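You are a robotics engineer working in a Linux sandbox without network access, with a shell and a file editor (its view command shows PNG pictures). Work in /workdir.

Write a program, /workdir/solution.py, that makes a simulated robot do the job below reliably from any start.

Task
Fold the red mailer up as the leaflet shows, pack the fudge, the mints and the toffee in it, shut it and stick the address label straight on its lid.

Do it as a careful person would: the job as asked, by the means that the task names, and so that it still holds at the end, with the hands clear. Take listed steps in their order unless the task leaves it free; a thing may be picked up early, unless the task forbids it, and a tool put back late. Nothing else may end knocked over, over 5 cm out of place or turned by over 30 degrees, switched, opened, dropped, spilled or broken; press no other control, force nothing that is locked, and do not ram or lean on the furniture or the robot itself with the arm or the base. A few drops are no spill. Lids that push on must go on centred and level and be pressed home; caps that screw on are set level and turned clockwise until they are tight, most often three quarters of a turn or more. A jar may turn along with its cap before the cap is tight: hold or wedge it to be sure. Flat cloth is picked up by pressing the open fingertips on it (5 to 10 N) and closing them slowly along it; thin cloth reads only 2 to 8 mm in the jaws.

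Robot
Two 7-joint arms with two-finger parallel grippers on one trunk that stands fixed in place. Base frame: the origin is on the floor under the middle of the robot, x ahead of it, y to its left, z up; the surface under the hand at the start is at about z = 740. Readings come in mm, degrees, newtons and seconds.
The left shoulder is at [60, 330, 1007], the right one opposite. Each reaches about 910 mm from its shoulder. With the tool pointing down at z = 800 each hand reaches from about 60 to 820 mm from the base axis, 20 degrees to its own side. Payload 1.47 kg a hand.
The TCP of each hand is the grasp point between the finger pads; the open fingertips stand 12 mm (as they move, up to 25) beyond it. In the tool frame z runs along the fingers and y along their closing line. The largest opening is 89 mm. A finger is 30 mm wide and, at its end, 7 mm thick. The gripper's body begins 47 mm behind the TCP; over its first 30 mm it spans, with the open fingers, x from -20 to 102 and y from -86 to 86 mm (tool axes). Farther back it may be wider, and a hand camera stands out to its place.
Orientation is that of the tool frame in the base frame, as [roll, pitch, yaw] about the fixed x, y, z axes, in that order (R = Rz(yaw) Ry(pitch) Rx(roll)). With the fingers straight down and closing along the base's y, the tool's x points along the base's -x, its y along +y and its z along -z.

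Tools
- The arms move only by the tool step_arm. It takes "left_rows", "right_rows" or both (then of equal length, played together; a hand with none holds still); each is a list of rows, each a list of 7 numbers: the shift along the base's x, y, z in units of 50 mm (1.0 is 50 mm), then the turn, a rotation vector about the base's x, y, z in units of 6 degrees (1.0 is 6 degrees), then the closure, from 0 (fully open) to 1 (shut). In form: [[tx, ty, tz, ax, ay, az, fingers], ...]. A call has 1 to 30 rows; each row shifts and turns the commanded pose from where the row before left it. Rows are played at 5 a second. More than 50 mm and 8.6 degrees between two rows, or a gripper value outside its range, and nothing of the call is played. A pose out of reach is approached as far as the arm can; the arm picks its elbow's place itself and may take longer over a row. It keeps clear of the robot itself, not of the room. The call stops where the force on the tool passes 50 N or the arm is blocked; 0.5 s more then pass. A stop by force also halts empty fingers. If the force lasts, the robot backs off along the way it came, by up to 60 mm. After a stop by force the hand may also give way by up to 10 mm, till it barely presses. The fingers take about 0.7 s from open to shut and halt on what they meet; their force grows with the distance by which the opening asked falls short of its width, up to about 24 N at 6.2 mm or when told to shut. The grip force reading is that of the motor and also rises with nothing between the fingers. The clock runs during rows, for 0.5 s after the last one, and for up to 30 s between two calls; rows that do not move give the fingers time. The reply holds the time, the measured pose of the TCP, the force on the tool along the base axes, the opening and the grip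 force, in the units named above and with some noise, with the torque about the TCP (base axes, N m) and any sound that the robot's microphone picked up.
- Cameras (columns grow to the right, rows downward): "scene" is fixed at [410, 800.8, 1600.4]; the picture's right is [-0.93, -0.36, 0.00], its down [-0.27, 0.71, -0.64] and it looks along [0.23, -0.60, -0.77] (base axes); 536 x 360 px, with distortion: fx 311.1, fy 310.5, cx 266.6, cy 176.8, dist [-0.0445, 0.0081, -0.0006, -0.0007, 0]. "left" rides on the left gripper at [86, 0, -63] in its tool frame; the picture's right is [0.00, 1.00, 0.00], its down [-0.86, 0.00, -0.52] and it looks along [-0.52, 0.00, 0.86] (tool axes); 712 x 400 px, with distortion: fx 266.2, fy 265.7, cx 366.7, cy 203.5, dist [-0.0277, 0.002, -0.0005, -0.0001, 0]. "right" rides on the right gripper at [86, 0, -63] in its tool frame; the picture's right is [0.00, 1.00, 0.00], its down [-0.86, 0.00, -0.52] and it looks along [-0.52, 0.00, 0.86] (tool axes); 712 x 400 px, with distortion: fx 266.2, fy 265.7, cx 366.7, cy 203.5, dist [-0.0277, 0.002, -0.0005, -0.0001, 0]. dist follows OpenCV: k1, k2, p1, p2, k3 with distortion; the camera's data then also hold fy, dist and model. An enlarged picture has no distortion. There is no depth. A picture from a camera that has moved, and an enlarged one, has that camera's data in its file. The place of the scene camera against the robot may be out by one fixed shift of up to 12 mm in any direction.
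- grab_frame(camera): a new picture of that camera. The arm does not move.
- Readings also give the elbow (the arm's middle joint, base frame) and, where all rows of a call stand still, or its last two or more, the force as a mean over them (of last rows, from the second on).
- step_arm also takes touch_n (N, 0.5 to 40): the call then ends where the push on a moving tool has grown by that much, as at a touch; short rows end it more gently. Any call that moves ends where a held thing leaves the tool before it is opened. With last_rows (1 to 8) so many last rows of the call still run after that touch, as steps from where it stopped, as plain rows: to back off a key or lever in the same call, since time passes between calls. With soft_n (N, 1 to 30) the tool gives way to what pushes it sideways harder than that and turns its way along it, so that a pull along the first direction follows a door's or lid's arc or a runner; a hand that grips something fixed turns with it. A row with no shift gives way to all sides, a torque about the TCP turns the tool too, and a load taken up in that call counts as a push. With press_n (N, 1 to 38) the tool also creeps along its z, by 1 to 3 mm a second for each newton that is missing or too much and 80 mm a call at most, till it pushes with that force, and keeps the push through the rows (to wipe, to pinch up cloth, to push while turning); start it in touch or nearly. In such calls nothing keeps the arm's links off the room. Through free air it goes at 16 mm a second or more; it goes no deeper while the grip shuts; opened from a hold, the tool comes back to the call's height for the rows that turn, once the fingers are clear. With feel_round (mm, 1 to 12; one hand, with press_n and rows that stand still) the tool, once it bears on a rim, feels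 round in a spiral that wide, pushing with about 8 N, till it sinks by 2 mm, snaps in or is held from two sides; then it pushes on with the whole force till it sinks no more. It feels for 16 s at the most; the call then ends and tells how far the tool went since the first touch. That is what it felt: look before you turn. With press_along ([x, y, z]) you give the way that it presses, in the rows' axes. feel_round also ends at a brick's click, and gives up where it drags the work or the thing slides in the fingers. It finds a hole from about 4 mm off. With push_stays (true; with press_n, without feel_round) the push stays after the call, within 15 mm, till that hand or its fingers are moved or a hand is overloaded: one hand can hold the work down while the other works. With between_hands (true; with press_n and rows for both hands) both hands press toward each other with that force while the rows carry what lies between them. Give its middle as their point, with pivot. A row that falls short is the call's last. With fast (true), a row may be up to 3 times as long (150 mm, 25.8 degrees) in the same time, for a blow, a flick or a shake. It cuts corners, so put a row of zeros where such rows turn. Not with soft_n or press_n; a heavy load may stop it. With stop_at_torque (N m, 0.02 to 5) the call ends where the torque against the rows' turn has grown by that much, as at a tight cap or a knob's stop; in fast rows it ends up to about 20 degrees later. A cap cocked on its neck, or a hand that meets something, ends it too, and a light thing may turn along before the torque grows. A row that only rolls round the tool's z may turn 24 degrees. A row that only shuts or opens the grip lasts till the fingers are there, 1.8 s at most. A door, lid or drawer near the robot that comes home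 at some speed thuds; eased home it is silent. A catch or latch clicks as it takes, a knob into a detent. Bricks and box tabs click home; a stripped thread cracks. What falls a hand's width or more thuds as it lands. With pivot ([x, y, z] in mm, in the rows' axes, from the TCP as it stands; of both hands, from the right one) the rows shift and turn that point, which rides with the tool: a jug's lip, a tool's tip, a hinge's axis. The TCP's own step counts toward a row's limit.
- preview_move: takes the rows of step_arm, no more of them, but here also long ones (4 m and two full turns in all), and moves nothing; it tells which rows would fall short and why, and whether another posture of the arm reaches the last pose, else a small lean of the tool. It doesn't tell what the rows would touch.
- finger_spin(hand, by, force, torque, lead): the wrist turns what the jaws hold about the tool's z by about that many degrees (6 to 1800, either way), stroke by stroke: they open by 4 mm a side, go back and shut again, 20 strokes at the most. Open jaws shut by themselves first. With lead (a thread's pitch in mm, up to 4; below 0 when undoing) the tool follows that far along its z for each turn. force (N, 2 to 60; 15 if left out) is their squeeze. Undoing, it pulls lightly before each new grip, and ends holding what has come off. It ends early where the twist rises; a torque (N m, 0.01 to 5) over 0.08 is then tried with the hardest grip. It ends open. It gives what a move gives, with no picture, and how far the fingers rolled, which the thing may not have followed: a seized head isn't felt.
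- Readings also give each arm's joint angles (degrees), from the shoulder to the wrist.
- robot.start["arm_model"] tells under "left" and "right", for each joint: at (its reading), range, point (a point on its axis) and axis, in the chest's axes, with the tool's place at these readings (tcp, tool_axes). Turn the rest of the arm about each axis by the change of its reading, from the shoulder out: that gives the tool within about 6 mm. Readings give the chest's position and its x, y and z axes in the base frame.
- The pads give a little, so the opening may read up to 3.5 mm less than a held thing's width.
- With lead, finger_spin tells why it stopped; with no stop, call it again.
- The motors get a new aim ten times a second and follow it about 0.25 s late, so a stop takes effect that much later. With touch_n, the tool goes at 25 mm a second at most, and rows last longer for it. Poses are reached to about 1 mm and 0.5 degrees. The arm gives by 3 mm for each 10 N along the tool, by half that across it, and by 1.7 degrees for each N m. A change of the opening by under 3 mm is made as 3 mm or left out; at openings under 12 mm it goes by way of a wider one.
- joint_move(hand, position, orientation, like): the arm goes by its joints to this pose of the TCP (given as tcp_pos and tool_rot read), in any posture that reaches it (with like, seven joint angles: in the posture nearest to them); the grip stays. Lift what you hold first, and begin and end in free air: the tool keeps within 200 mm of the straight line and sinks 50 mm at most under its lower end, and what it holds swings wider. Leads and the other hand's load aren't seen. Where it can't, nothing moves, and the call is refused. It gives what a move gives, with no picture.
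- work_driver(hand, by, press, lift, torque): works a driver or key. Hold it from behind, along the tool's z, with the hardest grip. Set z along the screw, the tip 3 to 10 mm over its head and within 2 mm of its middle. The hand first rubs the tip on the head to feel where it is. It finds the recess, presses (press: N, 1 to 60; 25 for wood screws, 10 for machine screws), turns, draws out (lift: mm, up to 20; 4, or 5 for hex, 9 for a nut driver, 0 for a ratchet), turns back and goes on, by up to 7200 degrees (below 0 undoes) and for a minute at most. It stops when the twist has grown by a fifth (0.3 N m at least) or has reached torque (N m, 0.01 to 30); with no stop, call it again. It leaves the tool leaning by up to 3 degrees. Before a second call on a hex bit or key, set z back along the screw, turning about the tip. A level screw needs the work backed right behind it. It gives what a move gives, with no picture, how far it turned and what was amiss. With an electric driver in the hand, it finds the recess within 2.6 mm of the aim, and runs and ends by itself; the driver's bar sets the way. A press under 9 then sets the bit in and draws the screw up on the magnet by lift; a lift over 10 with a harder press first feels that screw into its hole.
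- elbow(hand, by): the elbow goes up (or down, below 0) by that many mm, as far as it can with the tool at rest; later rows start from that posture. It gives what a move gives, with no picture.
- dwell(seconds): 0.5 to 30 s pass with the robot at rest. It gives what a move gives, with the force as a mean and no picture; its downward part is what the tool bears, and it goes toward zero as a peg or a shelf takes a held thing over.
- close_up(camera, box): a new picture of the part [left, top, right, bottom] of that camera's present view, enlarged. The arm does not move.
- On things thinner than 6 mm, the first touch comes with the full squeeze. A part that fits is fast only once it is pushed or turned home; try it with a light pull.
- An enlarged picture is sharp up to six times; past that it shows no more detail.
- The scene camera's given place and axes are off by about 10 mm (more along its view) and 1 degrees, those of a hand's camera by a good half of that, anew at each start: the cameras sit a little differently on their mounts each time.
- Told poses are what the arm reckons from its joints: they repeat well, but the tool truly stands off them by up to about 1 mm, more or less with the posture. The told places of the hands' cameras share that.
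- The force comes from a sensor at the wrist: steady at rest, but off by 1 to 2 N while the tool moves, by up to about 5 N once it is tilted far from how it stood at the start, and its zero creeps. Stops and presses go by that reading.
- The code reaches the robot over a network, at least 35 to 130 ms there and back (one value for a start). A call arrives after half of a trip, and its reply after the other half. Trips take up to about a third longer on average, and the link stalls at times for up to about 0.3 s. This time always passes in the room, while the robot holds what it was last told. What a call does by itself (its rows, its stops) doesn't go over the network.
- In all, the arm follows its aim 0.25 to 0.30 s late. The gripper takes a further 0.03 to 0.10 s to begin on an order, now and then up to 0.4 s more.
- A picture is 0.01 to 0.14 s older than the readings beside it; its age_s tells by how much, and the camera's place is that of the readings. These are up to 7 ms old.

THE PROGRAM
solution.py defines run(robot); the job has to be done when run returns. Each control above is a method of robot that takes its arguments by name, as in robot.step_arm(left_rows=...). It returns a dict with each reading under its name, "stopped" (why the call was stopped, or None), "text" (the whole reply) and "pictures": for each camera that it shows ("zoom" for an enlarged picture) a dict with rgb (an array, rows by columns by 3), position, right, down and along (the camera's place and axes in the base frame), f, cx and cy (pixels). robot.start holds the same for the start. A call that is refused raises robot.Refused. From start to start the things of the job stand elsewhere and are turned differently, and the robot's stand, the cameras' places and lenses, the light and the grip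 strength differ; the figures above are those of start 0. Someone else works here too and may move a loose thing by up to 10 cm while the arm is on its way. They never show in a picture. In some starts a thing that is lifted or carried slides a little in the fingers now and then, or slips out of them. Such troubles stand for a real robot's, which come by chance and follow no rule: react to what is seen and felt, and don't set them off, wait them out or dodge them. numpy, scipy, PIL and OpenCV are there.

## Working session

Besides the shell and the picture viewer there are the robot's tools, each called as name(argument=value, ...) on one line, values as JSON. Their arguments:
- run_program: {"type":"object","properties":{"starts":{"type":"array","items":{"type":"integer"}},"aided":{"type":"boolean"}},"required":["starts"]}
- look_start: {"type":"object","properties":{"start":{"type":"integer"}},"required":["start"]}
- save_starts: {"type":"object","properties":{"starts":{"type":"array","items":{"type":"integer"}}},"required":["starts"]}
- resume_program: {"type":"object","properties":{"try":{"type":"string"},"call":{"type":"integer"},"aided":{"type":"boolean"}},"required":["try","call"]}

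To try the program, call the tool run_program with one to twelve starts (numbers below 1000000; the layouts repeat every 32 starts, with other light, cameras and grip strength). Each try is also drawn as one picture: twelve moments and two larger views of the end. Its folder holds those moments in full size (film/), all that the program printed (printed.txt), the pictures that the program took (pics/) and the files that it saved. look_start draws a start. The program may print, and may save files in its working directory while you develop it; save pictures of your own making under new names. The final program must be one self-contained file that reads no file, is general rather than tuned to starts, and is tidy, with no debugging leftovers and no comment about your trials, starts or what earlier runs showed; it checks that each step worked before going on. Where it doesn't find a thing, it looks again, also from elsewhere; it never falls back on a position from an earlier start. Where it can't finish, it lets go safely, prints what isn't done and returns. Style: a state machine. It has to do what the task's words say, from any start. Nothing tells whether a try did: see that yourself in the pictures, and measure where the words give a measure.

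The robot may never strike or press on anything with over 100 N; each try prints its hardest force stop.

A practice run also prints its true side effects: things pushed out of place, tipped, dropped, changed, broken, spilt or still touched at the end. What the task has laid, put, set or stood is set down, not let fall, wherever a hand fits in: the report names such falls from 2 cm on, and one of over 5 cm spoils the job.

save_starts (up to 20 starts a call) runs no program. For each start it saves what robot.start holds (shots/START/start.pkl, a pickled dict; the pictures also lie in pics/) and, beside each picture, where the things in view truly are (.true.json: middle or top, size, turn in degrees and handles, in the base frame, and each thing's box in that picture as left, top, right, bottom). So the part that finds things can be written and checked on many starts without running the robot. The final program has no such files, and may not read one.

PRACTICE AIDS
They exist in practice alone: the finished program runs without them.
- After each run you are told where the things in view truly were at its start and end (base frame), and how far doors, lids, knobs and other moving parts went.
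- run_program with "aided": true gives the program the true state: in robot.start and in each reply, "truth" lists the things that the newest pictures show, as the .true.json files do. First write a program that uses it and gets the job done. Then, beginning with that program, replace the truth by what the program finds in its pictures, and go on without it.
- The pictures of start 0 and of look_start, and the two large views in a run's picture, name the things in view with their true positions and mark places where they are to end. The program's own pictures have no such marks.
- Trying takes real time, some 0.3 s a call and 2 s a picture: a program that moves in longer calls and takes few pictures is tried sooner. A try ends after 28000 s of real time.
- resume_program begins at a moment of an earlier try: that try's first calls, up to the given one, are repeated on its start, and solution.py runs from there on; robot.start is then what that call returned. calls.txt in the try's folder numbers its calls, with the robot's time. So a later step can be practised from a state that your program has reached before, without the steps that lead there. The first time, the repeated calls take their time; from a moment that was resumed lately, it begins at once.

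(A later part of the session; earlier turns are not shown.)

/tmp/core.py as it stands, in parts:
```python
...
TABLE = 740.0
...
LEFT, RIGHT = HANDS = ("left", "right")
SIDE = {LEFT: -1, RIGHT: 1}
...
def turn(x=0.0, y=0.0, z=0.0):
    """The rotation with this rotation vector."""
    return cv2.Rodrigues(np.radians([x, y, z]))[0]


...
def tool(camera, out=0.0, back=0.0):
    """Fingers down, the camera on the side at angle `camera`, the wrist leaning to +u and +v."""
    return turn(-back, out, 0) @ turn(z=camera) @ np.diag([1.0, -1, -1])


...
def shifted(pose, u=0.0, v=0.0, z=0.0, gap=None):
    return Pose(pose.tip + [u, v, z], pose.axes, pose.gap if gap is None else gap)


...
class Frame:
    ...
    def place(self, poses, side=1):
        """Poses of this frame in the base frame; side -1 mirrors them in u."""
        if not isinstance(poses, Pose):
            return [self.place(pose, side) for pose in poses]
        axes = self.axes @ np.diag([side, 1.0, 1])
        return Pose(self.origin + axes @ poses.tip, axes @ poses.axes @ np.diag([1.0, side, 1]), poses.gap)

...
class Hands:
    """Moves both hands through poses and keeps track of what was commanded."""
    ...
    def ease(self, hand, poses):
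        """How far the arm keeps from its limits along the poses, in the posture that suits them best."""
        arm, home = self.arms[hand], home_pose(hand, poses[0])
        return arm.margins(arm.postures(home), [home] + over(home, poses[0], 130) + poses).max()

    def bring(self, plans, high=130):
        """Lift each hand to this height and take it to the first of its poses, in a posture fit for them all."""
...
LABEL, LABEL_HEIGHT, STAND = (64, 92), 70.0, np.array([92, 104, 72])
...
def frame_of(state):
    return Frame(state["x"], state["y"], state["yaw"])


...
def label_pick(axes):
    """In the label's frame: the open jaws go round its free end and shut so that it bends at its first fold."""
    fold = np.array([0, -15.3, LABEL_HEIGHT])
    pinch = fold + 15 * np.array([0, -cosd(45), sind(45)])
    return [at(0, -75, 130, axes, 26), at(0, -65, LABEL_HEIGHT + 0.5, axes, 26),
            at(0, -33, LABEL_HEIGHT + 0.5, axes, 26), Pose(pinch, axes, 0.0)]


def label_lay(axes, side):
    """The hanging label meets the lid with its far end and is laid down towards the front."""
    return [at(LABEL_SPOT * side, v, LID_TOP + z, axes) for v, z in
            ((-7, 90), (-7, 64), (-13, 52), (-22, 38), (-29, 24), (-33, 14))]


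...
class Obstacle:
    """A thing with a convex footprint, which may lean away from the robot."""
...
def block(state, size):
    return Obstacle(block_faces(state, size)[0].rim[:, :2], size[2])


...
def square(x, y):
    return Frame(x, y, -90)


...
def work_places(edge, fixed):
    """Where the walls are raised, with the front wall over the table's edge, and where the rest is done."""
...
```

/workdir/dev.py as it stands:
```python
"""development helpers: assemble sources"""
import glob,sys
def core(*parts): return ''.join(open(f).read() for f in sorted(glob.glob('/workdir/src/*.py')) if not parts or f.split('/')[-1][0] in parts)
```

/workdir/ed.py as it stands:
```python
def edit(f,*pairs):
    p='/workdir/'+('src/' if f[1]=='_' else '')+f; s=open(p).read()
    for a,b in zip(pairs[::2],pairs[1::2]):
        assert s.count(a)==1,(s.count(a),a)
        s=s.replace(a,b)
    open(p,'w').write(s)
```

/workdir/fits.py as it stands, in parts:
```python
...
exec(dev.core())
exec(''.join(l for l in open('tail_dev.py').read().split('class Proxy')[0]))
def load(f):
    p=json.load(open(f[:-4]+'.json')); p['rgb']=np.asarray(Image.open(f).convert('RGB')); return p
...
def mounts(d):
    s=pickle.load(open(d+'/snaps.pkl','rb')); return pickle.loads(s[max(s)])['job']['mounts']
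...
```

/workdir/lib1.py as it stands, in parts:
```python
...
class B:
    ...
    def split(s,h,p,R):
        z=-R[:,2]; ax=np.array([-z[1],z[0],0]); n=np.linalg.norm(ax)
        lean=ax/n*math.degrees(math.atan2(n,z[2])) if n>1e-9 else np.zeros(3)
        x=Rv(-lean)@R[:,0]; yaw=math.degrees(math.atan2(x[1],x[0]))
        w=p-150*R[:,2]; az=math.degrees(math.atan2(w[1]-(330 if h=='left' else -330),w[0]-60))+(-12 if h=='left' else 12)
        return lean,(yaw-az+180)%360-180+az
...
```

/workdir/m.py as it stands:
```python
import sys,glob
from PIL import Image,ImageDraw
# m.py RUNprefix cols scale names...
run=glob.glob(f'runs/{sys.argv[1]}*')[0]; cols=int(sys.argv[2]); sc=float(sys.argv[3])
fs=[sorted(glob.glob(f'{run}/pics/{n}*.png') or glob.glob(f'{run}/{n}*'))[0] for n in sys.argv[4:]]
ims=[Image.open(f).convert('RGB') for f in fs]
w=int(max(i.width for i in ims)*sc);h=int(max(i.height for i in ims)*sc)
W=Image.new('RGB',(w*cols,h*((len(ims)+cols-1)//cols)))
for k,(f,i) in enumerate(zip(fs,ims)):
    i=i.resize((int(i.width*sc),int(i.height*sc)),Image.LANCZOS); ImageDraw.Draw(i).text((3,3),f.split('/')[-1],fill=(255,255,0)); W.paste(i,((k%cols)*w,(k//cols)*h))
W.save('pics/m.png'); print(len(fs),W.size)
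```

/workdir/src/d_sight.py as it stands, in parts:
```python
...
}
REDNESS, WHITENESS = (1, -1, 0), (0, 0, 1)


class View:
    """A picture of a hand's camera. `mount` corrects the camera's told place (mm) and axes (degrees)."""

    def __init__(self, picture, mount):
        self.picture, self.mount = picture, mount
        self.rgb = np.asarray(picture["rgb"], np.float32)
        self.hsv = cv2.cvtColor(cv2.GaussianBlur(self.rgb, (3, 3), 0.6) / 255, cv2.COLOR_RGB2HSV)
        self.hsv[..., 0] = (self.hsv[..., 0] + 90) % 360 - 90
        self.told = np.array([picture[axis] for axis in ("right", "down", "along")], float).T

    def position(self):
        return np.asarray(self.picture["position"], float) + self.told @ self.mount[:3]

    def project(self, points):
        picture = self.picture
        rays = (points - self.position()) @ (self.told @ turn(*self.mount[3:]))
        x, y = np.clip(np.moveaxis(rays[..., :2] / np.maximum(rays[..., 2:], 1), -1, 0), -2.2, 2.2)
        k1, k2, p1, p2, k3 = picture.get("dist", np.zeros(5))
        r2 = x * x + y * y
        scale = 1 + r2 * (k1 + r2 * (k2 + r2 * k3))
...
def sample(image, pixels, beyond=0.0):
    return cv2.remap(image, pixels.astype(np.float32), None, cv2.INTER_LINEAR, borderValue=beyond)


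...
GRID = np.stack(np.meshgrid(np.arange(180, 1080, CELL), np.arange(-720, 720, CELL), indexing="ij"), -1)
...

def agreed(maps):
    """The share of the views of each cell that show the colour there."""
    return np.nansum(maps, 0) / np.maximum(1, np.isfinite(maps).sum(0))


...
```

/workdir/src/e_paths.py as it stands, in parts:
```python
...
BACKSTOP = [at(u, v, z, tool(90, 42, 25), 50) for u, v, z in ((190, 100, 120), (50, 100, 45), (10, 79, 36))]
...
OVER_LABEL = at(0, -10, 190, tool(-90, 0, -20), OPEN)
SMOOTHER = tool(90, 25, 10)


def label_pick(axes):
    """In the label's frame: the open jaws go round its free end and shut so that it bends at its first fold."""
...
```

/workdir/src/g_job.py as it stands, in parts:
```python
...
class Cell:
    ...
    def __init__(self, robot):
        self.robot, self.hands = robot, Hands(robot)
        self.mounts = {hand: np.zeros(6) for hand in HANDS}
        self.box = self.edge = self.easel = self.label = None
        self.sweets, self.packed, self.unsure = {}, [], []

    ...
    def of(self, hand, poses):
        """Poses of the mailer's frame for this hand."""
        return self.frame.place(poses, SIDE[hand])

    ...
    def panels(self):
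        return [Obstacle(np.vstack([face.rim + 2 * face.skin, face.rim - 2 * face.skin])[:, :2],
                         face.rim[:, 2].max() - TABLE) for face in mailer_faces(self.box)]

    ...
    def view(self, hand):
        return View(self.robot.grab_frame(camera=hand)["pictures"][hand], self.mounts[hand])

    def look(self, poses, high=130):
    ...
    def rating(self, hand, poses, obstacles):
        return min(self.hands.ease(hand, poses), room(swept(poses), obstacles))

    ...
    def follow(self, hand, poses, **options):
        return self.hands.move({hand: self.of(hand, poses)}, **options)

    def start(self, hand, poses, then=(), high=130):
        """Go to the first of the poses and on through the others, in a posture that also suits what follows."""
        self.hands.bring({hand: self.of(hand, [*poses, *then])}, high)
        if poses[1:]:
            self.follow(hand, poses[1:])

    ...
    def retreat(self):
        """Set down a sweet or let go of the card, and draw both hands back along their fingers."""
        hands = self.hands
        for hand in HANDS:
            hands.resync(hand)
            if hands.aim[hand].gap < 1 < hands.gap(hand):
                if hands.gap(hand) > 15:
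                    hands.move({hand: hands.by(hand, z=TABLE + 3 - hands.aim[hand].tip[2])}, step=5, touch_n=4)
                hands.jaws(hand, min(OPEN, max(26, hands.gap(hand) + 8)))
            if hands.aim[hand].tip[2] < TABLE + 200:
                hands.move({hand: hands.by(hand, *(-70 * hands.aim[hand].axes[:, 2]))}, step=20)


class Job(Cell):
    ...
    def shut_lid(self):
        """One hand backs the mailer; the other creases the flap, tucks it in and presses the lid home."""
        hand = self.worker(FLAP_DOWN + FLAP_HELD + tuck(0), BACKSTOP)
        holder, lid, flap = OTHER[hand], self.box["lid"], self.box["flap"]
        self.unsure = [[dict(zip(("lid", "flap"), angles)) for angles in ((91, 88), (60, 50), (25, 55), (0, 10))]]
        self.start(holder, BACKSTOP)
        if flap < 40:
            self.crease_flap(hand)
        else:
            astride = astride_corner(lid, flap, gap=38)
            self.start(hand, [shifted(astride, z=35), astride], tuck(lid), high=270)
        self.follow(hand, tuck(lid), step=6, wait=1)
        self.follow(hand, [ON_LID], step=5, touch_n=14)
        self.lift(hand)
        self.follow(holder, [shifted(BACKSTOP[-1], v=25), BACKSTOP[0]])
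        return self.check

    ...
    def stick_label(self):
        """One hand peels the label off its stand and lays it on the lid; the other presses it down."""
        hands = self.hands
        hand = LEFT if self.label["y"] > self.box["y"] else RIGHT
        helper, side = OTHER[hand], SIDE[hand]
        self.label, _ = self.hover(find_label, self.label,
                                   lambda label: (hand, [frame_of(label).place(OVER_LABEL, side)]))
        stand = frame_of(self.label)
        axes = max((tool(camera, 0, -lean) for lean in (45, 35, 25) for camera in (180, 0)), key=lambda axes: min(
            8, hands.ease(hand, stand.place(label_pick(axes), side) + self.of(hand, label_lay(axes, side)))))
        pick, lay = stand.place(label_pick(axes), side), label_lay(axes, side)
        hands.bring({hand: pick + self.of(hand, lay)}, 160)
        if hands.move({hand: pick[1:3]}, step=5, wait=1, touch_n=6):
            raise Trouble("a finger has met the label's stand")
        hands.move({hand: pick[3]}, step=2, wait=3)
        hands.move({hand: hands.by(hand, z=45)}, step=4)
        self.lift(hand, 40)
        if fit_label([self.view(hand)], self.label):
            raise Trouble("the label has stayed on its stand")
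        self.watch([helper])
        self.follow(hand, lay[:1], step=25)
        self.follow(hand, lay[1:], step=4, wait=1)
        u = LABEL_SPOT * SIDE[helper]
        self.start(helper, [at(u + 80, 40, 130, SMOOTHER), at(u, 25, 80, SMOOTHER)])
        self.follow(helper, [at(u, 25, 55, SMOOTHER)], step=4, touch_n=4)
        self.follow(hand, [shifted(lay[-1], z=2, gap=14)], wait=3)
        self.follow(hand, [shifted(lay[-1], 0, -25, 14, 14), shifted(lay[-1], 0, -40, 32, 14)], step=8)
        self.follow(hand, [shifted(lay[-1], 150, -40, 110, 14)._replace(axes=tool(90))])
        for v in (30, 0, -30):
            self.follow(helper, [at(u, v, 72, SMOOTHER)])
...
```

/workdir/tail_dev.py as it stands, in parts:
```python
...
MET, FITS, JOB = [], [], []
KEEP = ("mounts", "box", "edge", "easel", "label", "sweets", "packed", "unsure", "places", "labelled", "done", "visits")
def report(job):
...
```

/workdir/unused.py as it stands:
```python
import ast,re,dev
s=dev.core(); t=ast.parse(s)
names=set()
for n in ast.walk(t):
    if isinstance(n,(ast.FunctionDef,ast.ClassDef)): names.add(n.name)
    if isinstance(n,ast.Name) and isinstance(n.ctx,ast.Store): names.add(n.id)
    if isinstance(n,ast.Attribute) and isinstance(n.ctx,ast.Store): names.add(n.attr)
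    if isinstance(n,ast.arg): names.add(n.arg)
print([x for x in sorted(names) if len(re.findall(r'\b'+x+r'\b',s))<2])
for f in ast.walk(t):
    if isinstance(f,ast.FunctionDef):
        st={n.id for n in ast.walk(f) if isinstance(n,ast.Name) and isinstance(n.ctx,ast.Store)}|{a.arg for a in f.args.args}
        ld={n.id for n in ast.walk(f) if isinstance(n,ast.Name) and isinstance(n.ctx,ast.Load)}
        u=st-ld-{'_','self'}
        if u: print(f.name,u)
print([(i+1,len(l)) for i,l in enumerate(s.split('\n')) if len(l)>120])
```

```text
truly, at the end (base frame, mm): address label middle [408.0, -23.0, 799.0], turned -94.0 degrees; red mailer right wall top middle [406.0, -101.0, 799.0], turned to 90.6 degrees (shut 90.0, open 0.0); red mailer left wall top middle [418.0, 99.0, 800.0], turned to 85.1 degrees (shut 90.0, open 0.0); red mailer right outer wall middle [405.0, -105.0, 771.0], turned to 89.5 degrees (shut 90.0, open 0.0); red mailer right lid wing middle [406.0, -93.0, 776.0], turned to 90.1 degrees (shut 90.0, open 0.0); red mailer left outer wall middle [418.0, 102.0, 771.0], turned to 89.5 degrees (shut 90.0, open 0.0); red mailer right inner wall middle [406.0, -98.0, 771.0], turned to 88.7 degrees (shut 90.0, open 0.0); red mailer left lid wing middle [418.0, 90.0, 776.0], turned to 89.8 degrees (shut 90.0, open 0.0); red mailer left inner wall middle [418.0, 95.0, 772.0], turned to 94.1 degrees (shut 90.0, open 0.0); red mailer lid middle [413.0, -1.0, 797.0], turned to 91.5 degrees (shut 90.0, open 0.0); red mailer front wall middle [353.0, 2.0, 770.0], turned to 89.3 degrees (shut 90.0, open 0.0); red mailer back wall middle [470.0, -5.0, 771.0], turned to 90.8 degrees (shut 90.0, open 0.0); red mailer tuck flap middle [356.0, 2.0, 769.0], turned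 to 88.0 degrees (shut 90.0, open 0.0); label stand middle [665.0, -379.0, 775.0], turned -113.0 degrees
truly, parts that move: red mailer left wall top turns from 90 (shut) to 0 (open) degrees: 0 at the start, -0.5 to 86.5 on the way, 85.1 at the end; red mailer left outer wall turns from 90 (shut) to 0 (open) degrees: -0 at the start, -0 to 90.4 on the way, 89.5 at the end; red mailer left inner wall turns from 90 (shut) to 0 (open) degrees: 0 at the start, 0 to 116.3 on the way, 94.1 at the end; red mailer left front ear turns from 90 (shut) to 0 (open) degrees: -0 at the start, -75.6 to 172 on the way, 89.5 at the end; red mailer left back ear turns from 90 (shut) to 0 (open) degrees: 0 at the start, -36.9 to 165.4 on the way, 89.5 at the end; red mailer right front ear turns from 90 (shut) to 0 (open) degrees: -0 at the start, -75.6 to 172 on the way, 89.5 at the end; red mailer right wall top turns from 90 (shut) to 0 (open) degrees: 0 at the start, 0 to 94.3 on the way, 90.6 at the end; red mailer right inner wall turns from 90 (shut) to 0 (open) degrees: 0 at the start, 0 to 98.8 on the way, 88.7 at the end
0 0s survey
9 10s clear_table
20 32s clear_table
20 32s place_blank
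     met[99, 99, 99, 100] (402,1,-89) err(0,2,-1)
50 72s lift_lid
     met[93] (399,2,-87) err(0,1,-0) back=43/43
64 113s crease_back
     met[97] (390,1,-90) err(1,1,-0) back=85/152 Lbe=-17/-17 Rbe=-16/-17
79 150s crease_front
     met[97] (385,1,-87) err(1,2,-0) front=85/85 back=82/82 Lfe=-36/-36 Rfe=-36/-36
98 200s fold_ears
     met[80, 96] (413,-0,-90) err(1,1,-0) Rfe=89/90 Rbe=89/88
124 267s fold_ears
     met[95] (415,-1,-91) err(1,1,-1) Lfe=90/91 Lbe=89/86
147 329s fold_side
     met[92] (417,-1,-91) err(2,2,-0) back=88/88 Louter=90/90 Ltop=86/86 Linner=94/94
180 402s fold_side
     met[94] (418,-1,-91) err(1,2,-0) Router=90/90 Rtop=86/91 Rinner=94/89
208 467s pack
     met[95] (418,-2,-91) err(1,1,-0)
227 506s pack
     met[95] (418,-2,-91) err(1,1,-0)
251 551s pack
     met[92] (418,-2,-92) err(1,1,-1)
270 588s fold_wing
     met[95] (421,-2,-92) err(1,1,-0) Rwing=90/90
286 628s fold_wing
     met[92] (421,-1,-93) err(0,2,-1) Lwing=89/90
302 669s shut_lid
     met[96] (414,-0,-94) err(0,2,0) front=91/89 lid=89/91 flap=88/88
322 720s stick_label
     met[95] (414,-1,-94) err(2,0,0)
351 781s check_label
     met[97] (413,-0,-94) err(1,1,0)
The mailer is packed, shut and labelled.
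end 355 787.2
```

```bash
cd /workdir && sed -n '359,369p;423,429p' runs/066_start80/log.txt | sed 's/step_ //; s/stick_label://' | cut -c1-170; echo; sed -n '329,338p' runs/066_start56/log.txt | sed 's/step_ //' | cut -c1-330; ls runs/066_start80/pics | grep png | tr '\n' ' ' | cut -c900-1500
```

```text
359 794s 1717 hover:1172 bring:323 |r [279. -50. 321.] F[ 0.  0. -1.] g88.8
360 801s joint 1717 hover:1172 bring:324 repose:334 |r [279. -50. 320.] F[-0.  1. -0.] g88.8
361 803s 1717 hover:1172 bring:327 |r [458. -34. 190.] F[-0.  1.  1.] g88.8
362 803s grab_ 1717 hover:1173 view:1132 right
363 807s 1723 bring:327 |r [ 461. -100.  130.] F[-1.  1.  1.] g26.5
364 812s 1724 |r [462. -57.  70.] F[-0.  1.  1.] g26.5
365 814s 1726 |r [461. -50.  80.] F[-1.  1.  1.] g0.0
366 817s 1727 |r [461. -50. 126.] F[-1.  1.  1.] g0.0
367 818s 1728 lift:1216 |r [460. -50. 166.] F[-1.  1.  1.] g0.0
368 818s grab_ 1729 view:1132 right
369 820s recover:1345 retreat:1295 |r [462. -79. 229.] F[-1.  1.  1.] g0.0
423 938s 1717 hover:1172 bring:323 |r [279. -49. 320.] F[-1.  0. -0.] g88.8
424 944s joint 1717 hover:1172 bring:324 repose:334 |r [279. -50. 320.] F[ 0.  1. -0.] g88.8
425 946s 1717 hover:1172 bring:327 |r [457.  -5. 190.] F[0. 1. 1.] g88.8
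426 946s grab_ 1717 hover:1173 view:1132 right
427 950s 1723 bring:327 |r [459. -63. 130.] F[-0.  1.  2.] g26.5
428 955s 1724 |r [458. -23.  71.] F[-1. -2.  2.] g26.7 q[ 40 -95 -94 165 -108  62 -67]
429 956s recover:1345 retreat:1295 |r [459. -62. 128.] F[-0.  1.  2.] g26.5

329 744s shut_lid:1690 crease_flap:1708 |l [  1.  31. 181.] F[-0. -0.  2.] g44.4
330 750s shut_lid:1694 |l [  1. -54.  76.] F[-0.  2.  2.] g60.4
331 752s shut_lid:1695 |l [  1. -53.  57.] F[-1.  1.  6.] g60.8
332 753s shut_lid:1696 lift:1216 |l [  1. -55. 113.] F[-0.  0. -1.] g59.6
333 754s shut_lid:1697 |r [10. 95. 36.] F[ 1. -1. -2.] g50.4 NOTE right hand out of reach, approached as far as the arm can: row 1 (row 1: the arm is stretched; short by 9.0 mm and 0.0 degrees)
334 755s recover:1345 retreat:1295 |l [  1. -56. 183.] F[-0.  1. -1.] g59.6
335 756s recover:1345 retreat:1295 |r [ 22. 100.  48.] F[ 1. -0. -1.] g50.4 NOTE right hand out of reach, approached as far as the arm can: row 2 (row 2: the arm is stretched; short by 18.0 mm and 0.0 degrees)
336 758s recover:1345 retreat:1295 |l [  1. -56. 252.] F[-0.  1. -1.] g59.6
337 759s recover:1345 retreat:1295 |r [ 30. 102.  54.] F[ 1. -0. -1.] g50.4 NOTE right hand out of reach, approached as far as the arm can: row 1 (row 1: the arm is stretched; short by 8.0 mm and 0.0 degrees)
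338 760s recover:1345 retreat:1295 |r [ 35. 104.  60.] F[ 1.  0. -1.] g50.4 NOTE right hand out of reach, approached as far as the arm can: row 1 (row 1: the arm is stretched; short by 10.0 mm and 0.0 degrees)
ht.png 451_right.png 456_left.png 457_right.png 461_right.png 468_right.png 473_left.png 474_right.png 478_right.png 485_left.png 486_right.png 491_right.png 498_left.png 499_right.png 503_right.png 510_left.png 511_right.png 516_right.png 523_left.png 524_right.png 528_right.png 536_left.png 537_right.png 541_right.png 548_left.png 549_right.png 553_right.png 561_left.png 562_right.png 566_right.png 573_left.png 574_right.png 
```

```bash
cd /workdir && ls runs/066_start80/pics | grep png | tr '\n' ' ' | cut -c640-900; echo; grep -n "grab" runs/066_start80/log.txt | sed -n '/^3[5-9][0-9]:/p' | cut -c1-70 | head -12; python3 - <<'EOF'
import pickle
S=pickle.load(open('/workdir/runs/066_start80/snaps.pkl','rb'))
for n in sorted(S):
    if n<20 or n>=358: print(n,{k:round(float(v),1) for k,v in (pickle.loads(S[n])['job']['label'] or {}).items()},end='; ')
EOF
```

```text
ight.png 336_left.png 346_left.png 350_left.png 351_right.png 367_left.png 368_right.png 385_left.png 386_right.png 406_left.png 407_right.png 411_right.png 417_right.png 423_left.png 424_right.png 428_right.png 434_right.png 439_left.png 440_right.png 445_righ

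357:357 792s grab_ check:1341 watch:1148 look:1136 view:1132 left
358:358 792s grab_ check:1341 watch:1148 look:1136 view:1132 right
362:362 803s grab_ stick_label:1717 hover:1173 view:1132 right
368:368 818s grab_ stick_label:1729 view:1132 right
373:373 830s grab_ check:1341 watch:1148 look:1136 view:1132 left
374:374 830s grab_ check:1341 watch:1148 look:1136 view:1132 right
378:378 840s grab_ stick_label:1717 hover:1173 view:1132 right
384:384 855s grab_ stick_label:1729 view:1132 right
389:389 865s grab_ check:1341 watch:1148 look:1136 view:1132 left
390:390 865s grab_ check:1341 watch:1148 look:1136 view:1132 right
394:394 875s grab_ stick_label:1717 hover:1173 view:1132 right
0 {}; 11 {'x': 422.6, 'y': -437.2, 'z': 70.3, 'yaw': -85.4}; 358 {'x': 422.6, 'y': -437.2, 'z': 70.3, 'yaw': -85.4}; 374 {'x': 421.4, 'y': -438.2, 'z': 70.9, 'yaw': -85.0}; 390 {'x': 432.9, 'y': -436.1, 'z': 70.8, 'yaw': -84.9}; 406 {'x': 445.4, 'y': -436.1, 'z': 70.8, 'yaw': -85.6}; 422 {'x': 450.7, 'y': -435.2, 'z': 70.7, 'yaw': -85.4}; 434 {'x': 457.6, 'y': -434.2, 'z': 70.6, 'yaw': -85.3}; 446 {'x': 457.4, 'y': -434.3, 'z': 70.6, 'yaw': -85.3}; 458 {'x': 457.8, 'y': -434.1, 'z': 70.2, 'yaw': -85.3}; 470 {'x': 457.6, 'y': -434.2, 'z': 70.8, 'yaw': -85.3}; 482 {'x': 457.8, 'y': -434.4, 'z': 70.6, 'yaw': -85.3}; 494 {'x': 457.7, 'y': -434.2, 'z': 70.5, 'yaw': -85.3}; 506 {'x': 457.8, 'y': -434.1, 'z': 70.3, 'yaw': -85.3}; 518 {'x': 457.7, 'y': -434.4, 'z': 70.2, 'yaw': -85.3}; 
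```

```bash
cd /workdir && python3 m.py 066_start80 2 0.8 411_right 417_right 428_right 434_right; grep -h "stick_label:172[3-6]" runs/066_start{53,55,59}/log.txt | sed 's/step_ //; s/stick_label://' | cut -c1-120
```

```text
4 (1138, 640)
344 765s 1723 bring:323 |r [258. -25. 320.] F[ 1.  0. -2.] g88.9
345 770s joint 1723 bring:324 repose:334 |r [258. -26. 320.] F[ 1. -0. -2.] g88.9
346 772s 1723 bring:327 |r [374.  80. 130.] F[ 1.  0. -1.] g26.0
347 777s 1724 |r [363. 121.  70.] F[ 1.  0. -1.] g26.0
348 780s 1726 |r [361. 128.  80.] F[ 1. -0. -1.] g0.5
339 775s 1723 bring:327 |r [312. 148. 130.] F[-0.  1. -3.] g25.5
340 780s 1724 |r [328. 189.  70.] F[-0.  1. -3.] g25.5
341 782s 1726 |r [331. 197.  84.] F[0. 1. 2.] g0.5
357 797s 1723 bring:327 |r [189. 187. 130.] F[-1. -1.  0.] g26.5
358 802s 1724 |r [214. 220.  70.] F[-0. -1.  0.] g26.5
359 804s 1726 |r [216. 224.  84.] F[-2. -7.  8.] g0.5
```

View /workdir/pics/m.png

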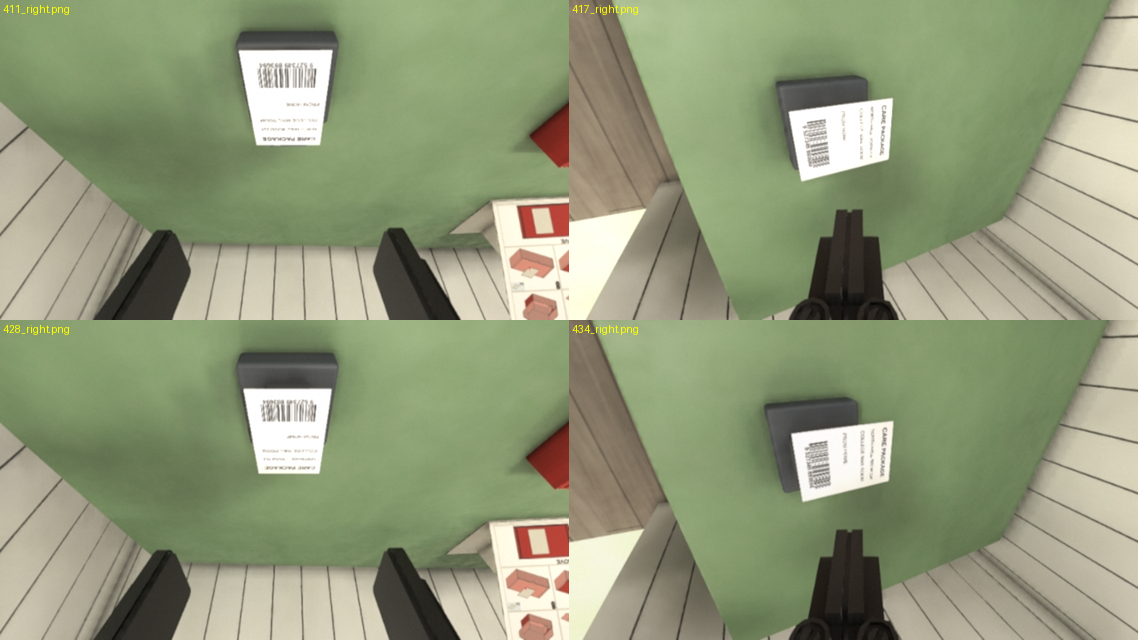

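```bash
cd /workdir && sed -n 1,200p dry.py | cut -c1-170 | head -60
```

```text
"""kinematic dry run with ideal sight: dry.py starts..."""
import os,sys,pickle,dev,time,traceback
src=dev.core(); exec(compile(src,'core','exec')); open('/tmp/core.py','w').write(src)
L=pickle.load(open('layouts.pkl','rb'))
LN={}; V=os.environ.get('V')
def stack():
    f=sys._getframe(2); o=[]
    while f: o.append(f.f_code.co_name); LN[f.f_code.co_name]=f.f_lineno; f=f.f_back
    return o
STATES="survey clear_table place_blank lift_lid crease_back crease_front fold_ears fold_side pack fold_wing shut_lid stick_label recover check finish".split()
class Fake:
    class Refused(Exception): pass
    def __init__(s,n):
        s.start=pickle.load(open(f'shots/{n}/start.pkl','rb')); s.st=dict(s.start,stopped=None,text=''); s.arms={h:Arm(s.start,h) for h in HANDS}
        s.n=s.rep=s.last=0; s.bad={}; s.held={h:0 for h in HANDS}
    def note(s,k,v,S):
        k=[x for x in S if x in STATES][-1]+':'+k; s.bad[k]=min(s.bad.get(k,99),round(v))
    def step_arm(s,**k):
        s.n+=1; S=stack(); s.st['text']='heard: click'; s.st['stopped']=None
        for h in HANDS:
            rows=k.get(h+'_rows')
            if not rows: continue
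            n=len(rows); p=np.array(s.st[h+'_tcp_pos'],float); R=Rotation.from_euler('xyz',s.st[h+'_tool_rot'],degrees=True).as_matrix(); q=np.array([s.st[h+'_joint angle
            for r in rows:
                assert np.linalg.norm(r[:3])<=1.001 and np.linalg.norm(r[3:6])*6<=8.61,r
                p=p+50*np.array(r[:3]); R=turn(*(6*np.array(r[3:6])))@R; g=OPEN*(1-r[6]); pose=Pose(p+R[:,2]*finger_reach(g),R,g)
                for _ in range(4): q,e,_=arm.step(q,pose)
                if e[0]>1.5:
                    if V and s.last!=s.n: print(h,[f'{x}:{LN[x]}' for x in S[2:-2]],q[0].round(),p.round()); s.last=s.n
                    s.note(h[0]+'reach',-e[0],S)
                if JOB.easel is not None:
                    c=room(pose.tip+hand_points(g)@R.T,JOB.fixed()[:1] if 'stick_label' in S else JOB.fixed()+([] if 'slide_aside' in S or 'pack' in S else JOB.loose()))
                    if c<3: s.note(h[0]+'room',c,S)
            if g>1: s.held[h]=0
            elif 'grip' in S: s.held[h]=2.7
            elif 'pick' in S: s.held[h]=49
            s.st[h+'_tcp_pos']=list(p); s.st[h+'_tool_rot']=list(Rotation.from_matrix(R).as_euler('xyz',degrees=True)); s.st[h+'_finger_gap']=max(g,s.held[h]); s.st[h+'_j
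        s.st['clock']+=n*.2+.6
        return dict(s.st)
    def joint_move(s,hand,position,orientation,like):
        s.rep+=1; V=='2' and print('  repose',hand,stack()[2:-2],np.round(s.st[hand+'_joint angles']),np.round(like)); s.st['clock']+=5; s.st[hand+'_tcp_pos']=position; s
Cell.view=lambda self,hand:None
for n in map(int,sys.argv[1:]):
    box,edge,easel,sw,lab=L[n]; sw={k:dict(v) for k,v in sw.items()}
    find_blank=lambda v:box; calibrate=lambda v,m,b:(dict(b),1); find_table_edge=lambda v:edge; find_easel=lambda *a:easel; find_label=lambda *a:lab
    def find_sweet(v,name,where):
        f=sys._getframe(1)
        if f.f_code.co_name=='slide_aside': return None
        if f.f_code.co_name=='pack': return dict(JOB.sweets[name])
        return dict(JOB.sweets.get(name,sw[name]))
    def fit_mailer(v,state,choices):
        state=dict(state)
        for c in choices:
            k=list(c[0])[0]
            if k in('front','back') and len(c[0])>1: state[k]=90
            elif k=='back' and len(c)==3: state[k]=90
            elif len(c[0])>1 or list(c[0].values())==[90]: state.update(c[0])
            else: state.update({k:{70:48,110:90,0:-30}[c[-1][k]] for k in c[0]})
        return state,1
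    def fit_label(v,g): return dict(g) if g.get('z')==LID_TOP else None
```

```bash
cd /workdir && cat > /tmp/t2.py <<'EOF'
import dev,pickle,sys
exec(dev.core())
L=pickle.load(open('layouts.pkl','rb'))
class R: pass
opts=[(45,0),(35,0),(45,15),(45,25),(45,35),(40,20),(45,-15)]
print(opts)
for n in map(int,sys.argv[1:]):
    box,edge,easel,sw,lab=L[n]; r=R(); r.start=pickle.load(open(f'shots/{n}/start.pkl','rb')); H=Hands(r)
    fixed=[Obstacle(easel,275,.25),block(lab,STAND)] if easel is not None else [block(lab,STAND)]
    F=work_places(edge,fixed)[1]; hand=LEFT if lab['y']>F.y else RIGHT; s=SIDE[hand]; st=frame_of(lab); o=[]
    for lean,phi in opts:
        e=[H.ease(hand,st.place(label_pick(a),s)+F.place(label_lay(a,s),s)) for c in (180,0) for a in [tool(c,0,-lean)@turn(y=phi)]]
        o.append('%d/%d'%tuple(np.clip(e,-9,30)))
    if min(8,max(map(int,o[0].split('/'))))<8 or n<2: print(n,hand[0],round(lab['x']),round(lab['y']),round(lab['yaw']),round(F.x),' '.join(x.rjust(6) for x in o),flush=True)
EOF
(PYTHONPATH=.:$PYTHONPATH python3 /tmp/t2.py $(seq 0 15) > /tmp/a.txt & PYTHONPATH=.:$PYTHONPATH python3 /tmp/t2.py $(seq 16 31) > /tmp/b.txt; wait); cat /tmp/a.txt /tmp/b.txt
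```

```text
[(45, 0), (35, 0), (45, 15), (45, 25), (45, 35), (40, 20), (45, -15)]
0 r 749 -229 -56 462  24/-9   28/8  26/-9  21/-6   9/-9  27/-3   9/-9
1 r 575 -445 -104 352  16/13  21/13   9/-9   5/-9   4/-9  12/-9  -2/-9
[(45, 0), (35, 0), (45, 15), (45, 25), (45, 35), (40, 20), (45, -15)]
16 r 422 -437 -85 434  -9/-9  -2/-9  -9/-9  -8/-9  -3/-9  -2/-9  -9/-9
17 r 550 -248 -80 436    4/4   7/-9  19/-9  15/-8  -2/-9  23/-5  10/-9
```

```bash
cd /workdir && cat > /tmp/t3.py <<'EOF'
import dev,pickle,sys
exec(dev.core())
L=pickle.load(open('layouts.pkl','rb'))
class R: pass
print(sorted((round(L[n][4]['x']),round(L[n][4]['y']),round(L[n][4]['yaw'])) for n in range(32))[:9])
n=16; box,edge,easel,sw,lab=L[n]; r=R(); r.start=pickle.load(open(f'shots/{n}/start.pkl','rb')); H=Hands(r)
F=square(430,20); st=frame_of(lab)
for hand in HANDS:
  s=SIDE[hand]
  for lean in (45,38,32):
    o=[]
    for c in (180,0):
      for phi in (-15,0,20,35,50):
        a=tool(c,0,-lean)@turn(y=phi); P=st.place(label_pick(a),s)
        e=[H.ease(hand,x) for x in (P,F.place(label_lay(a,s),s),P+F.place(label_lay(a,s),s))]
        o.append(f'{phi}:'+'%d/%d/%d'%tuple(np.clip(e,-9,30)))
    print(hand[0],lean,' '.join(o))
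EOF
PYTHONPATH=.:$PYTHONPATH python3 /tmp/t3.py; python3 -c "
import pickle,numpy as np
print(pickle.load(open('/workdir/shots/16/start.pkl','rb'))['arm_model']['right']['range'])"
```

```text
[(422, -437, -85), (512, -435, -88), (547, -385, -67), (550, -373, -75), (550, -248, -80), (551, -350, -54), (557, -362, -92), (570, -351, -73), (575, -445, -104)]
l 45 -15:-9/30/-9 0:-9/30/-9 20:-9/28/-9 35:-9/23/-9 50:-9/13/-9 -15:-9/-9/-9 0:-9/13/-9 20:-9/5/-9 35:-9/-4/-9 50:-9/-9/-9
l 38 -15:-9/30/-9 0:-9/30/-9 20:-9/30/-9 35:-9/28/-9 50:-9/20/-9 -15:-9/-4/-9 0:-9/16/-9 20:-9/7/-9 35:-9/-2/-9 50:-9/-9/-9
l 32 -15:-9/30/-9 0:-9/30/-9 20:-9/30/-9 35:-9/30/-9 50:-9/25/-9 -15:-9/5/-9 0:-9/15/-9 20:-9/8/-9 35:-9/3/-9 50:-9/-9/-9
r 45 -15:-9/30/-9 0:-9/30/-9 20:9/28/-9 35:19/23/-4 50:26/13/5 -15:3/-9/-9 0:-9/13/-9 20:-9/5/-9 35:-9/-4/-9 50:-9/-9/-9
r 38 -15:-9/30/-9 0:-5/30/-5 20:13/30/4 35:22/28/-1 50:29/20/9 -15:9/-4/-4 0:-5/16/-9 20:-9/7/-9 35:-9/-2/-9 50:-9/-9/-9
r 32 -15:-9/30/-9 0:1/30/1 20:16/30/12 35:24/30/12 50:30/25/12 -15:16/5/-1 0:1/15/-9 20:-9/8/-9 35:-9/3/-9 50:-9/-9/-9
[[-175.0, 175.0], [-116.0, 118.0], [-175.0, 175.0], [-3.0, 181.0], [-175.0, 175.0], [-95.0, 178.0], [-175.0, 175.0]]
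```

```bash
cd /workdir && cat > /tmp/e5.py <<'EOF'
from ed import edit
edit('g_job.py',
'''        axes = max((tool(camera, 0, -lean) for lean in (45, 35, 25) for camera in (180, 0)), key=lambda axes: min(
            8, hands.ease(hand, stand.place(label_pick(axes), side) + self.of(hand, label_lay(axes, side)))))
        pick, lay = stand.place(label_pick(axes), side), label_lay(axes, side)
        hands.bring({hand: pick + self.of(hand, lay)}, 160)
''','''        pick, lay = max(((stand.place(label_pick(axes), side), label_lay(axes, side)) for axes in LABEL_TAKERS),
                        key=lambda ways: min(8, self.rating(hand, ways[0], self.panels()),
                                             hands.ease(hand, self.of(hand, ways[1]))))
        whole = pick + self.of(hand, lay)
        hands.bring({hand: whole if hands.ease(hand, whole) > 6 else pick}, 160)
''',
'''        self.follow(hand, lay[:1], step=25)
''','''        self.start(hand, lay[:1], lay, high=165)
''',
'''*(-70 * hands.aim[hand].axes[:, 2]))}, step=20)''','''*(-70 * hands.aim[hand].axes[:, 2]))}, step=20, exact=False)''',
'''        self.follow(holder, [shifted(BACKSTOP[-1], v=25), BACKSTOP[0]])
''','''        self.follow(holder, [shifted(BACKSTOP[-1], v=15), BACKSTOP[0]], exact=False)
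''')
edit('e_paths.py',
'''SMOOTHER = tool(90, 25, 10)
''','''SMOOTHER = tool(90, 25, 10)
# The jaws always slope by 45 degrees; the wrist may swing aside about their closing line to spare the elbow.
LABEL_TAKERS = [tool(camera, 0, -45) @ turn(y=swing) for swing in (0, 20, -15, 35, 50) for camera in (180, 0)]
''')
EOF
PYTHONPATH=.:$PYTHONPATH python3 /tmp/e5.py; python3 unused.py; sed -n '243,258p;317,327p' runs/066_start54/log.txt | sed 's/step_ //' | grep -v "bring:32[34]\|jaws" | cut -c1-170; python3 - <<'EOF'
import json,glob,os
L=[l.split()[0] for l in open('/workdir/runs/066_start54/log.txt') if ' grab_ ' in l]
P=sorted((f for f in os.listdir('/workdir/runs/066_start54/pics') if f.endswith('png')),key=lambda f:int(f.split('_')[0]))
print(len(L),len(P)); P=P[-len(L):]
print([(a,b[:-4]) for a,b in zip(L,P) if 245<int(a)<330])
EOF
```

```text
['__call__']
[]
245 559s pack:1650 hover:1172 bring:327 |l [-304.  125.  120.] F[0. 0. 1.] g71.7
246 559s grab_ pack:1650 hover:1173 view:1132 left
247 560s pack:1659 pick:1588 |l [-310.  122.   30.] F[-0.  0.  1.] g71.7
248 562s pack:1659 pick:1589 |l [-310.  122.    6.] F[-0.  1.  1.] g71.7
252 571s pack:1660 carry:1600 |l [-37.   4. 102.] F[-1.  1. -1.] g49.9
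253 572s pack:1660 carry:1606 |l [-37.   3.  73.] F[-0.  1. -1.] g49.9
254 576s pack:1660 carry:1607 |l [-36.   2.   8.] F[-0.  1.  1.] g49.9 q[ 150 -49 -106 131 -76  54 -85]
256 579s pack:1660 carry:1615 |l [-38. -10. 120.] F[-0.  1.  1.] g70.4
257 579s grab_ pack:1661 view:1132 left
258 580s recover:1345 retreat:1295 |l [-38. -21. 189.] F[-1.  1.  0.] g70.4
319 697s pack:1650 hover:1172 bring:327 |l [-123.  268.  120.] F[-0.  1.  1.] g70.1
320 697s grab_ pack:1650 hover:1173 view:1132 left
321 699s pack:1650 hover:1172 bring:327 |l [-197.  224.  120.] F[-0.  1.  1.] g70.1
322 699s grab_ pack:1650 hover:1173 view:1132 left
323 703s pack:1650 hover:1172 bring:327 |l [-278.  190.  120.] F[-1.  1.  1.] g70.1
324 703s grab_ pack:1650 hover:1173 view:1132 left
325 707s pack:1650 hover:1172 bring:327 |l [-235.  133.  120.] F[-0.  1.  0.] g70.1
326 707s grab_ pack:1650 hover:1173 view:1132 left
327 709s recover:1345 retreat:1295 |l [-238.  121.  189.] F[-1.  1.  0.] g70.1
104 107
[('246', '289_left'), ('257', '300_left'), ('262', '306_left'), ('263', '307_right'), ('267', '311_left'), ('271', '315_left'), ('272', '316_right'), ('274', '319_right'), ('283', '328_right'), ('285', '330_right'), ('294', '339_right'), ('298', '344_right'), ('308', '354_right'), ('315', '362_left'), ('316', '363_right'), ('320', '367_left'), ('322', '369_left'), ('324', '371_left'), ('326', '373_left')]
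```

```bash
cd /workdir && python3 m.py 066_start54 2 0.8 300_left 367_left 371_left 373_left
```

```text
4 (1138, 640)
```

View /workdir/pics/m.png

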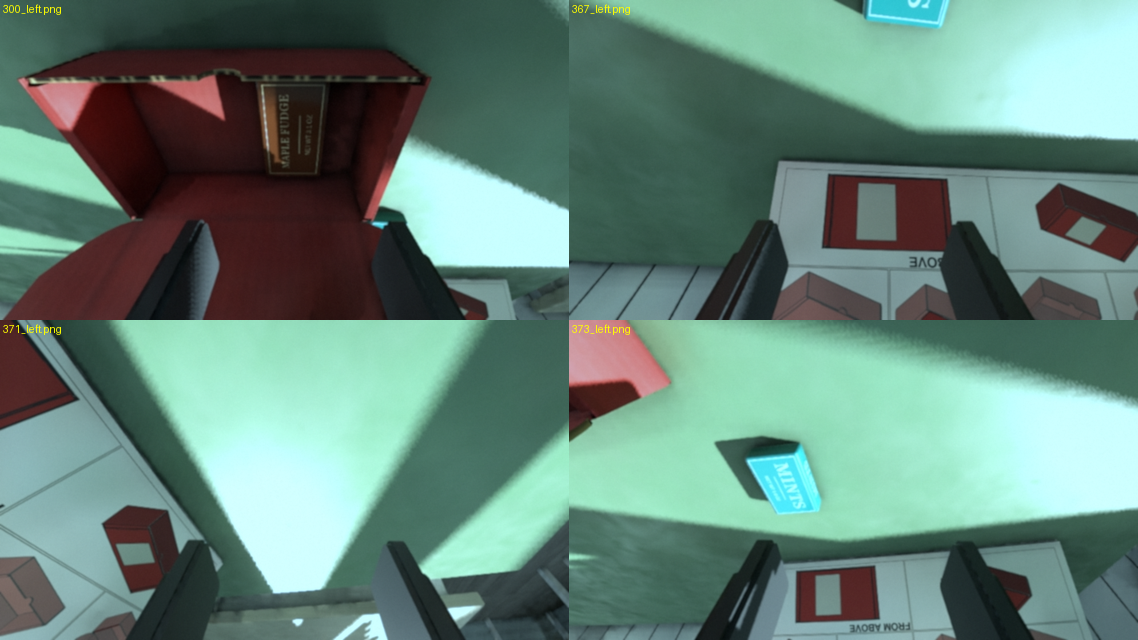

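```bash
cd /workdir && cat > /tmp/wb.py <<'EOF'
import glob,cv2,numpy as np
def cast(f):
    rgb=cv2.imread(f)[::4,::4,::-1].astype(np.float32); hsv=cv2.cvtColor(rgb/255,cv2.COLOR_RGB2HSV)
    m=cv2.inRange(hsv,np.array([50,.08,.12]),np.array([180,.6,.92]))>0
    p=np.log(rgb[m]+1); return np.r_[np.median(p[:,[0,2]]-p[:,[1]],0),m.mean()]
o=[]
for d in sorted(glob.glob('/workdir/runs/06[2346]*')):
    s=d[14:].replace('_start',':').ljust(7)
    for h in('left','right'):
        fs=sorted(glob.glob(f'{d}/pics/*_{h}.png'))[1:]; c=np.array([cast(f) for f in fs]); g=c[c[:,2]>.2]
        s+=' %3d %3d±%d,%d'%(*(100*c[:3,:2].mean(0)),*(100*g[:,:2].std(0)))
    o.append(s)
for i in range(0,len(o),3): print(' | '.join(o[i:i+3]))
EOF
python3 /tmp/wb.py
```

```text
062:1   -14 -29±0,0 -17 -28±0,0 | 062:14  -17 -27±0,0 -17 -29±0,0 | 062:15  -15 -32±1,1 -14 -34±0,0
062:2   -14 -29±0,1 -16 -27±0,0 | 062:26  -16 -31±2,3 -17 -33±0,0 | 062:28  -11 -31±0,0 -15 -26±0,0
062:30  -15 -28±0,0 -18 -25±0,0 | 062:5   -17 -28±0,0 -14 -36±0,0 | 063:10  -14 -24±1,1 -18 -26±1,2
063:12  -14 -32±0,0 -16 -30±0,0 | 063:13  -15 -32±0,0 -17 -31±0,0 | 063:14  -17 -27±0,0 -17 -29±0,0
063:17  -15 -31±0,1 -18 -29±0,0 | 063:18  -18 -25±0,0 -21 -24±0,1 | 063:28  -11 -31±1,0 -15 -26±0,0
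063:4   -15 -31±0,0 -16 -31±0,0 | 063:6   -19 -24±0,1 -20 -26±0,0 | 063:9   -21 -25±0,0 -17 -28±0,0
064:32  -17 -26±0,0 -13 -30±0,0 | 064:35  -17 -29±0,0 -15 -30±0,0 | 064:39  -13 -30±0,0 -20 -26±0,0
064:40  -19 -22±0,1 -17 -25±0,0 | 064:43  -13 -26±1,1 -17 -25±0,1 | 064:48  -23 -23±2,0 -13 -29±1,0
064:51  -11 -36±0,0 -14 -35±0,0 | 064:52  -15 -14±4,2 -16 -29±0,0 | 066:53  -17 -26±0,0 -16 -28±0,0
066:54  -39 -13±1,0 -10 -35±0,0 | 066:55  -14 -31±1,1 -16 -34±0,0 | 066:56  -14 -16±2,1 -14 -30±1,0
066:57  -23 -20±0,1 -18 -22±0,0 | 066:59  -18 -27±0,0 -16 -31±0,0 | 066:61  -14 -30±0,0 -16 -28±0,0
066:63  -17 -27±0,0 -18 -26±0,0 | 066:80  -16 -27±0,1 -14 -34±0,0
```

```bash
cd /workdir && cat > /tmp/e6.py <<'EOF'
from ed import edit
edit('d_sight.py',
'''REDNESS, WHITENESS = (1, -1, 0), (0, 0, 1)
''','''REDNESS, WHITENESS = (1, -1, 0), (0, 0, 1)
TABLE_COLOUR = np.array([0.85, 1, 0.75])
''',
'''    """A picture of a hand's camera. `mount` corrects the camera's told place (mm) and axes (degrees)."""

    def __init__(self, picture, mount):
        self.picture, self.mount = picture, mount
        self.rgb = np.asarray(picture["rgb"], np.float32)
''','''    """A picture of a hand's camera.

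    `mount` corrects the camera's told place (mm) and axes (degrees), and `gains` its colour cast.
    """

    def __init__(self, picture, mount, gains=(1, 1, 1)):
        self.picture, self.mount = picture, mount
        self.rgb = np.dstack([np.interp(np.asarray(picture["rgb"])[..., k], [0, 215, 255],
                                        [0, 215 * gain, 255 * max(1, gain)]).clip(0, 255)
                              for k, gain in enumerate(gains)]).astype(np.float32)
''',
'''def agreed(maps):''','''def colour_gains(view):
    """The gains that give the table its usual colour in this camera's pictures."""
    points = np.dstack([GRID, np.full(GRID.shape[:2], TABLE)])[(GRID[:, 0, 0] > 420) & (GRID[:, 0, 0] < 850)]
    colours = sample(view.rgb, view.project(points)).reshape(-1, 3)
    colours = colours[(colours.min(1) > 25) & (colours.max(1) < 235) & (colours[:, 0] < 1.2 * colours[:, 1])]
    if len(colours) < 500:
        return np.ones(3)
    return np.clip(TABLE_COLOUR / np.median(colours / colours[:, 1:2], 0), 0.7, 1.5)


def agreed(maps):''')
edit('g_job.py',
'''        self.mounts = {hand: np.zeros(6) for hand in HANDS}
''','''        self.mounts, self.gains = {hand: np.zeros(6) for hand in HANDS}, {}
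''',
'''        return View(self.robot.grab_frame(camera=hand)["pictures"][hand], self.mounts[hand])
''','''        picture = self.robot.grab_frame(camera=hand)["pictures"][hand]
        if hand not in self.gains:
            self.gains[hand] = colour_gains(View(picture, self.mounts[hand]))
        return View(picture, self.mounts[hand], self.gains[hand])
''')
edit('tail_dev.py','KEEP = ("mounts",','KEEP = ("gains", "mounts",')
EOF
PYTHONPATH=.:$PYTHONPATH python3 /tmp/e6.py; cat fits.py | cut -c1-220; cat dev.py | cut -c1-200 | head -30
```

```text
"""fits.py RUNglob [first] : refit saved mailer fits against truth"""
import sys,glob,pickle,json,dev,time
from PIL import Image
exec(dev.core())
exec(''.join(l for l in open('tail_dev.py').read().split('class Proxy')[0]))
def load(f):
    p=json.load(open(f[:-4]+'.json')); p['rgb']=np.asarray(Image.open(f).convert('RGB')); return p
def grabs(d):
    ns=[int(l.split()[0]) for l in open(d+'/log.txt') if ' grab_ ' in l or ' close ' in l]
    fs=[f for f in sorted(glob.glob(d+'/pics/*.png'),key=lambda f:int(f.split('/')[-1].split('_')[0])) if '/000_' not in f]
    if len(fs)!=len(ns): print('!! pics',len(fs),'grabs',len(ns))
    return dict(zip(ns,fs))
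def mounts(d):
    s=pickle.load(open(d+'/snaps.pkl','rb')); return pickle.loads(s[max(s)])['job']['mounts']
def cases(pat):
    for d in sorted(glob.glob('runs/'+pat)):
        G,M=grabs(d),mounts(d)
        for n,k,state,choices,out,T in pickle.load(open(d+'/fits.pkl','rb')):
            ns=sorted(x for x in G if x<=n)[-k:]
            if ns[-1]!=n: continue
            yield d,n,[View(load(G[x]),M['left' if 'left' in G[x] else 'right']) for x in ns],state,choices,out,T
def tr(T): return {c:T['red mailer '+TN[c]]['now'] for c in CREASES if 'red mailer '+TN[c] in T}
def show(b,T,lim=7):
    t=T.get('red mailer'); o=f"err({b['x']-t['centre'][0]:.0f},{b['y']-t['centre'][1]:.0f},{wrap(b['yaw']-t['yaw']):.0f})" if t else ''
    return o+''.join(f" {_short(c)}={b[c]:.0f}/{v:.0f}" for c,v in tr(T).items() if abs(b[c]-v)>lim)
def overlay(views,b,sc=1):
    ims=[]
    for v in views:
        im=cv2.resize(np.uint8(v.rgb),None,fx=sc,fy=sc,interpolation=cv2.INTER_CUBIC)
        for r in v.rims(mailer_faces(b)): cv2.polylines(im,[np.int32(((r+.5)*sc-.5)*16)],True,(255,255,0),1,cv2.LINE_AA,4)
        ims.append(im)
    return np.hstack(ims)
"""development helpers: assemble sources"""
import glob,sys
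def core(*parts): return ''.join(open(f).read() for f in sorted(glob.glob('/workdir/src/*.py')) if not parts or f.split('/')[-1][0] in parts)
```

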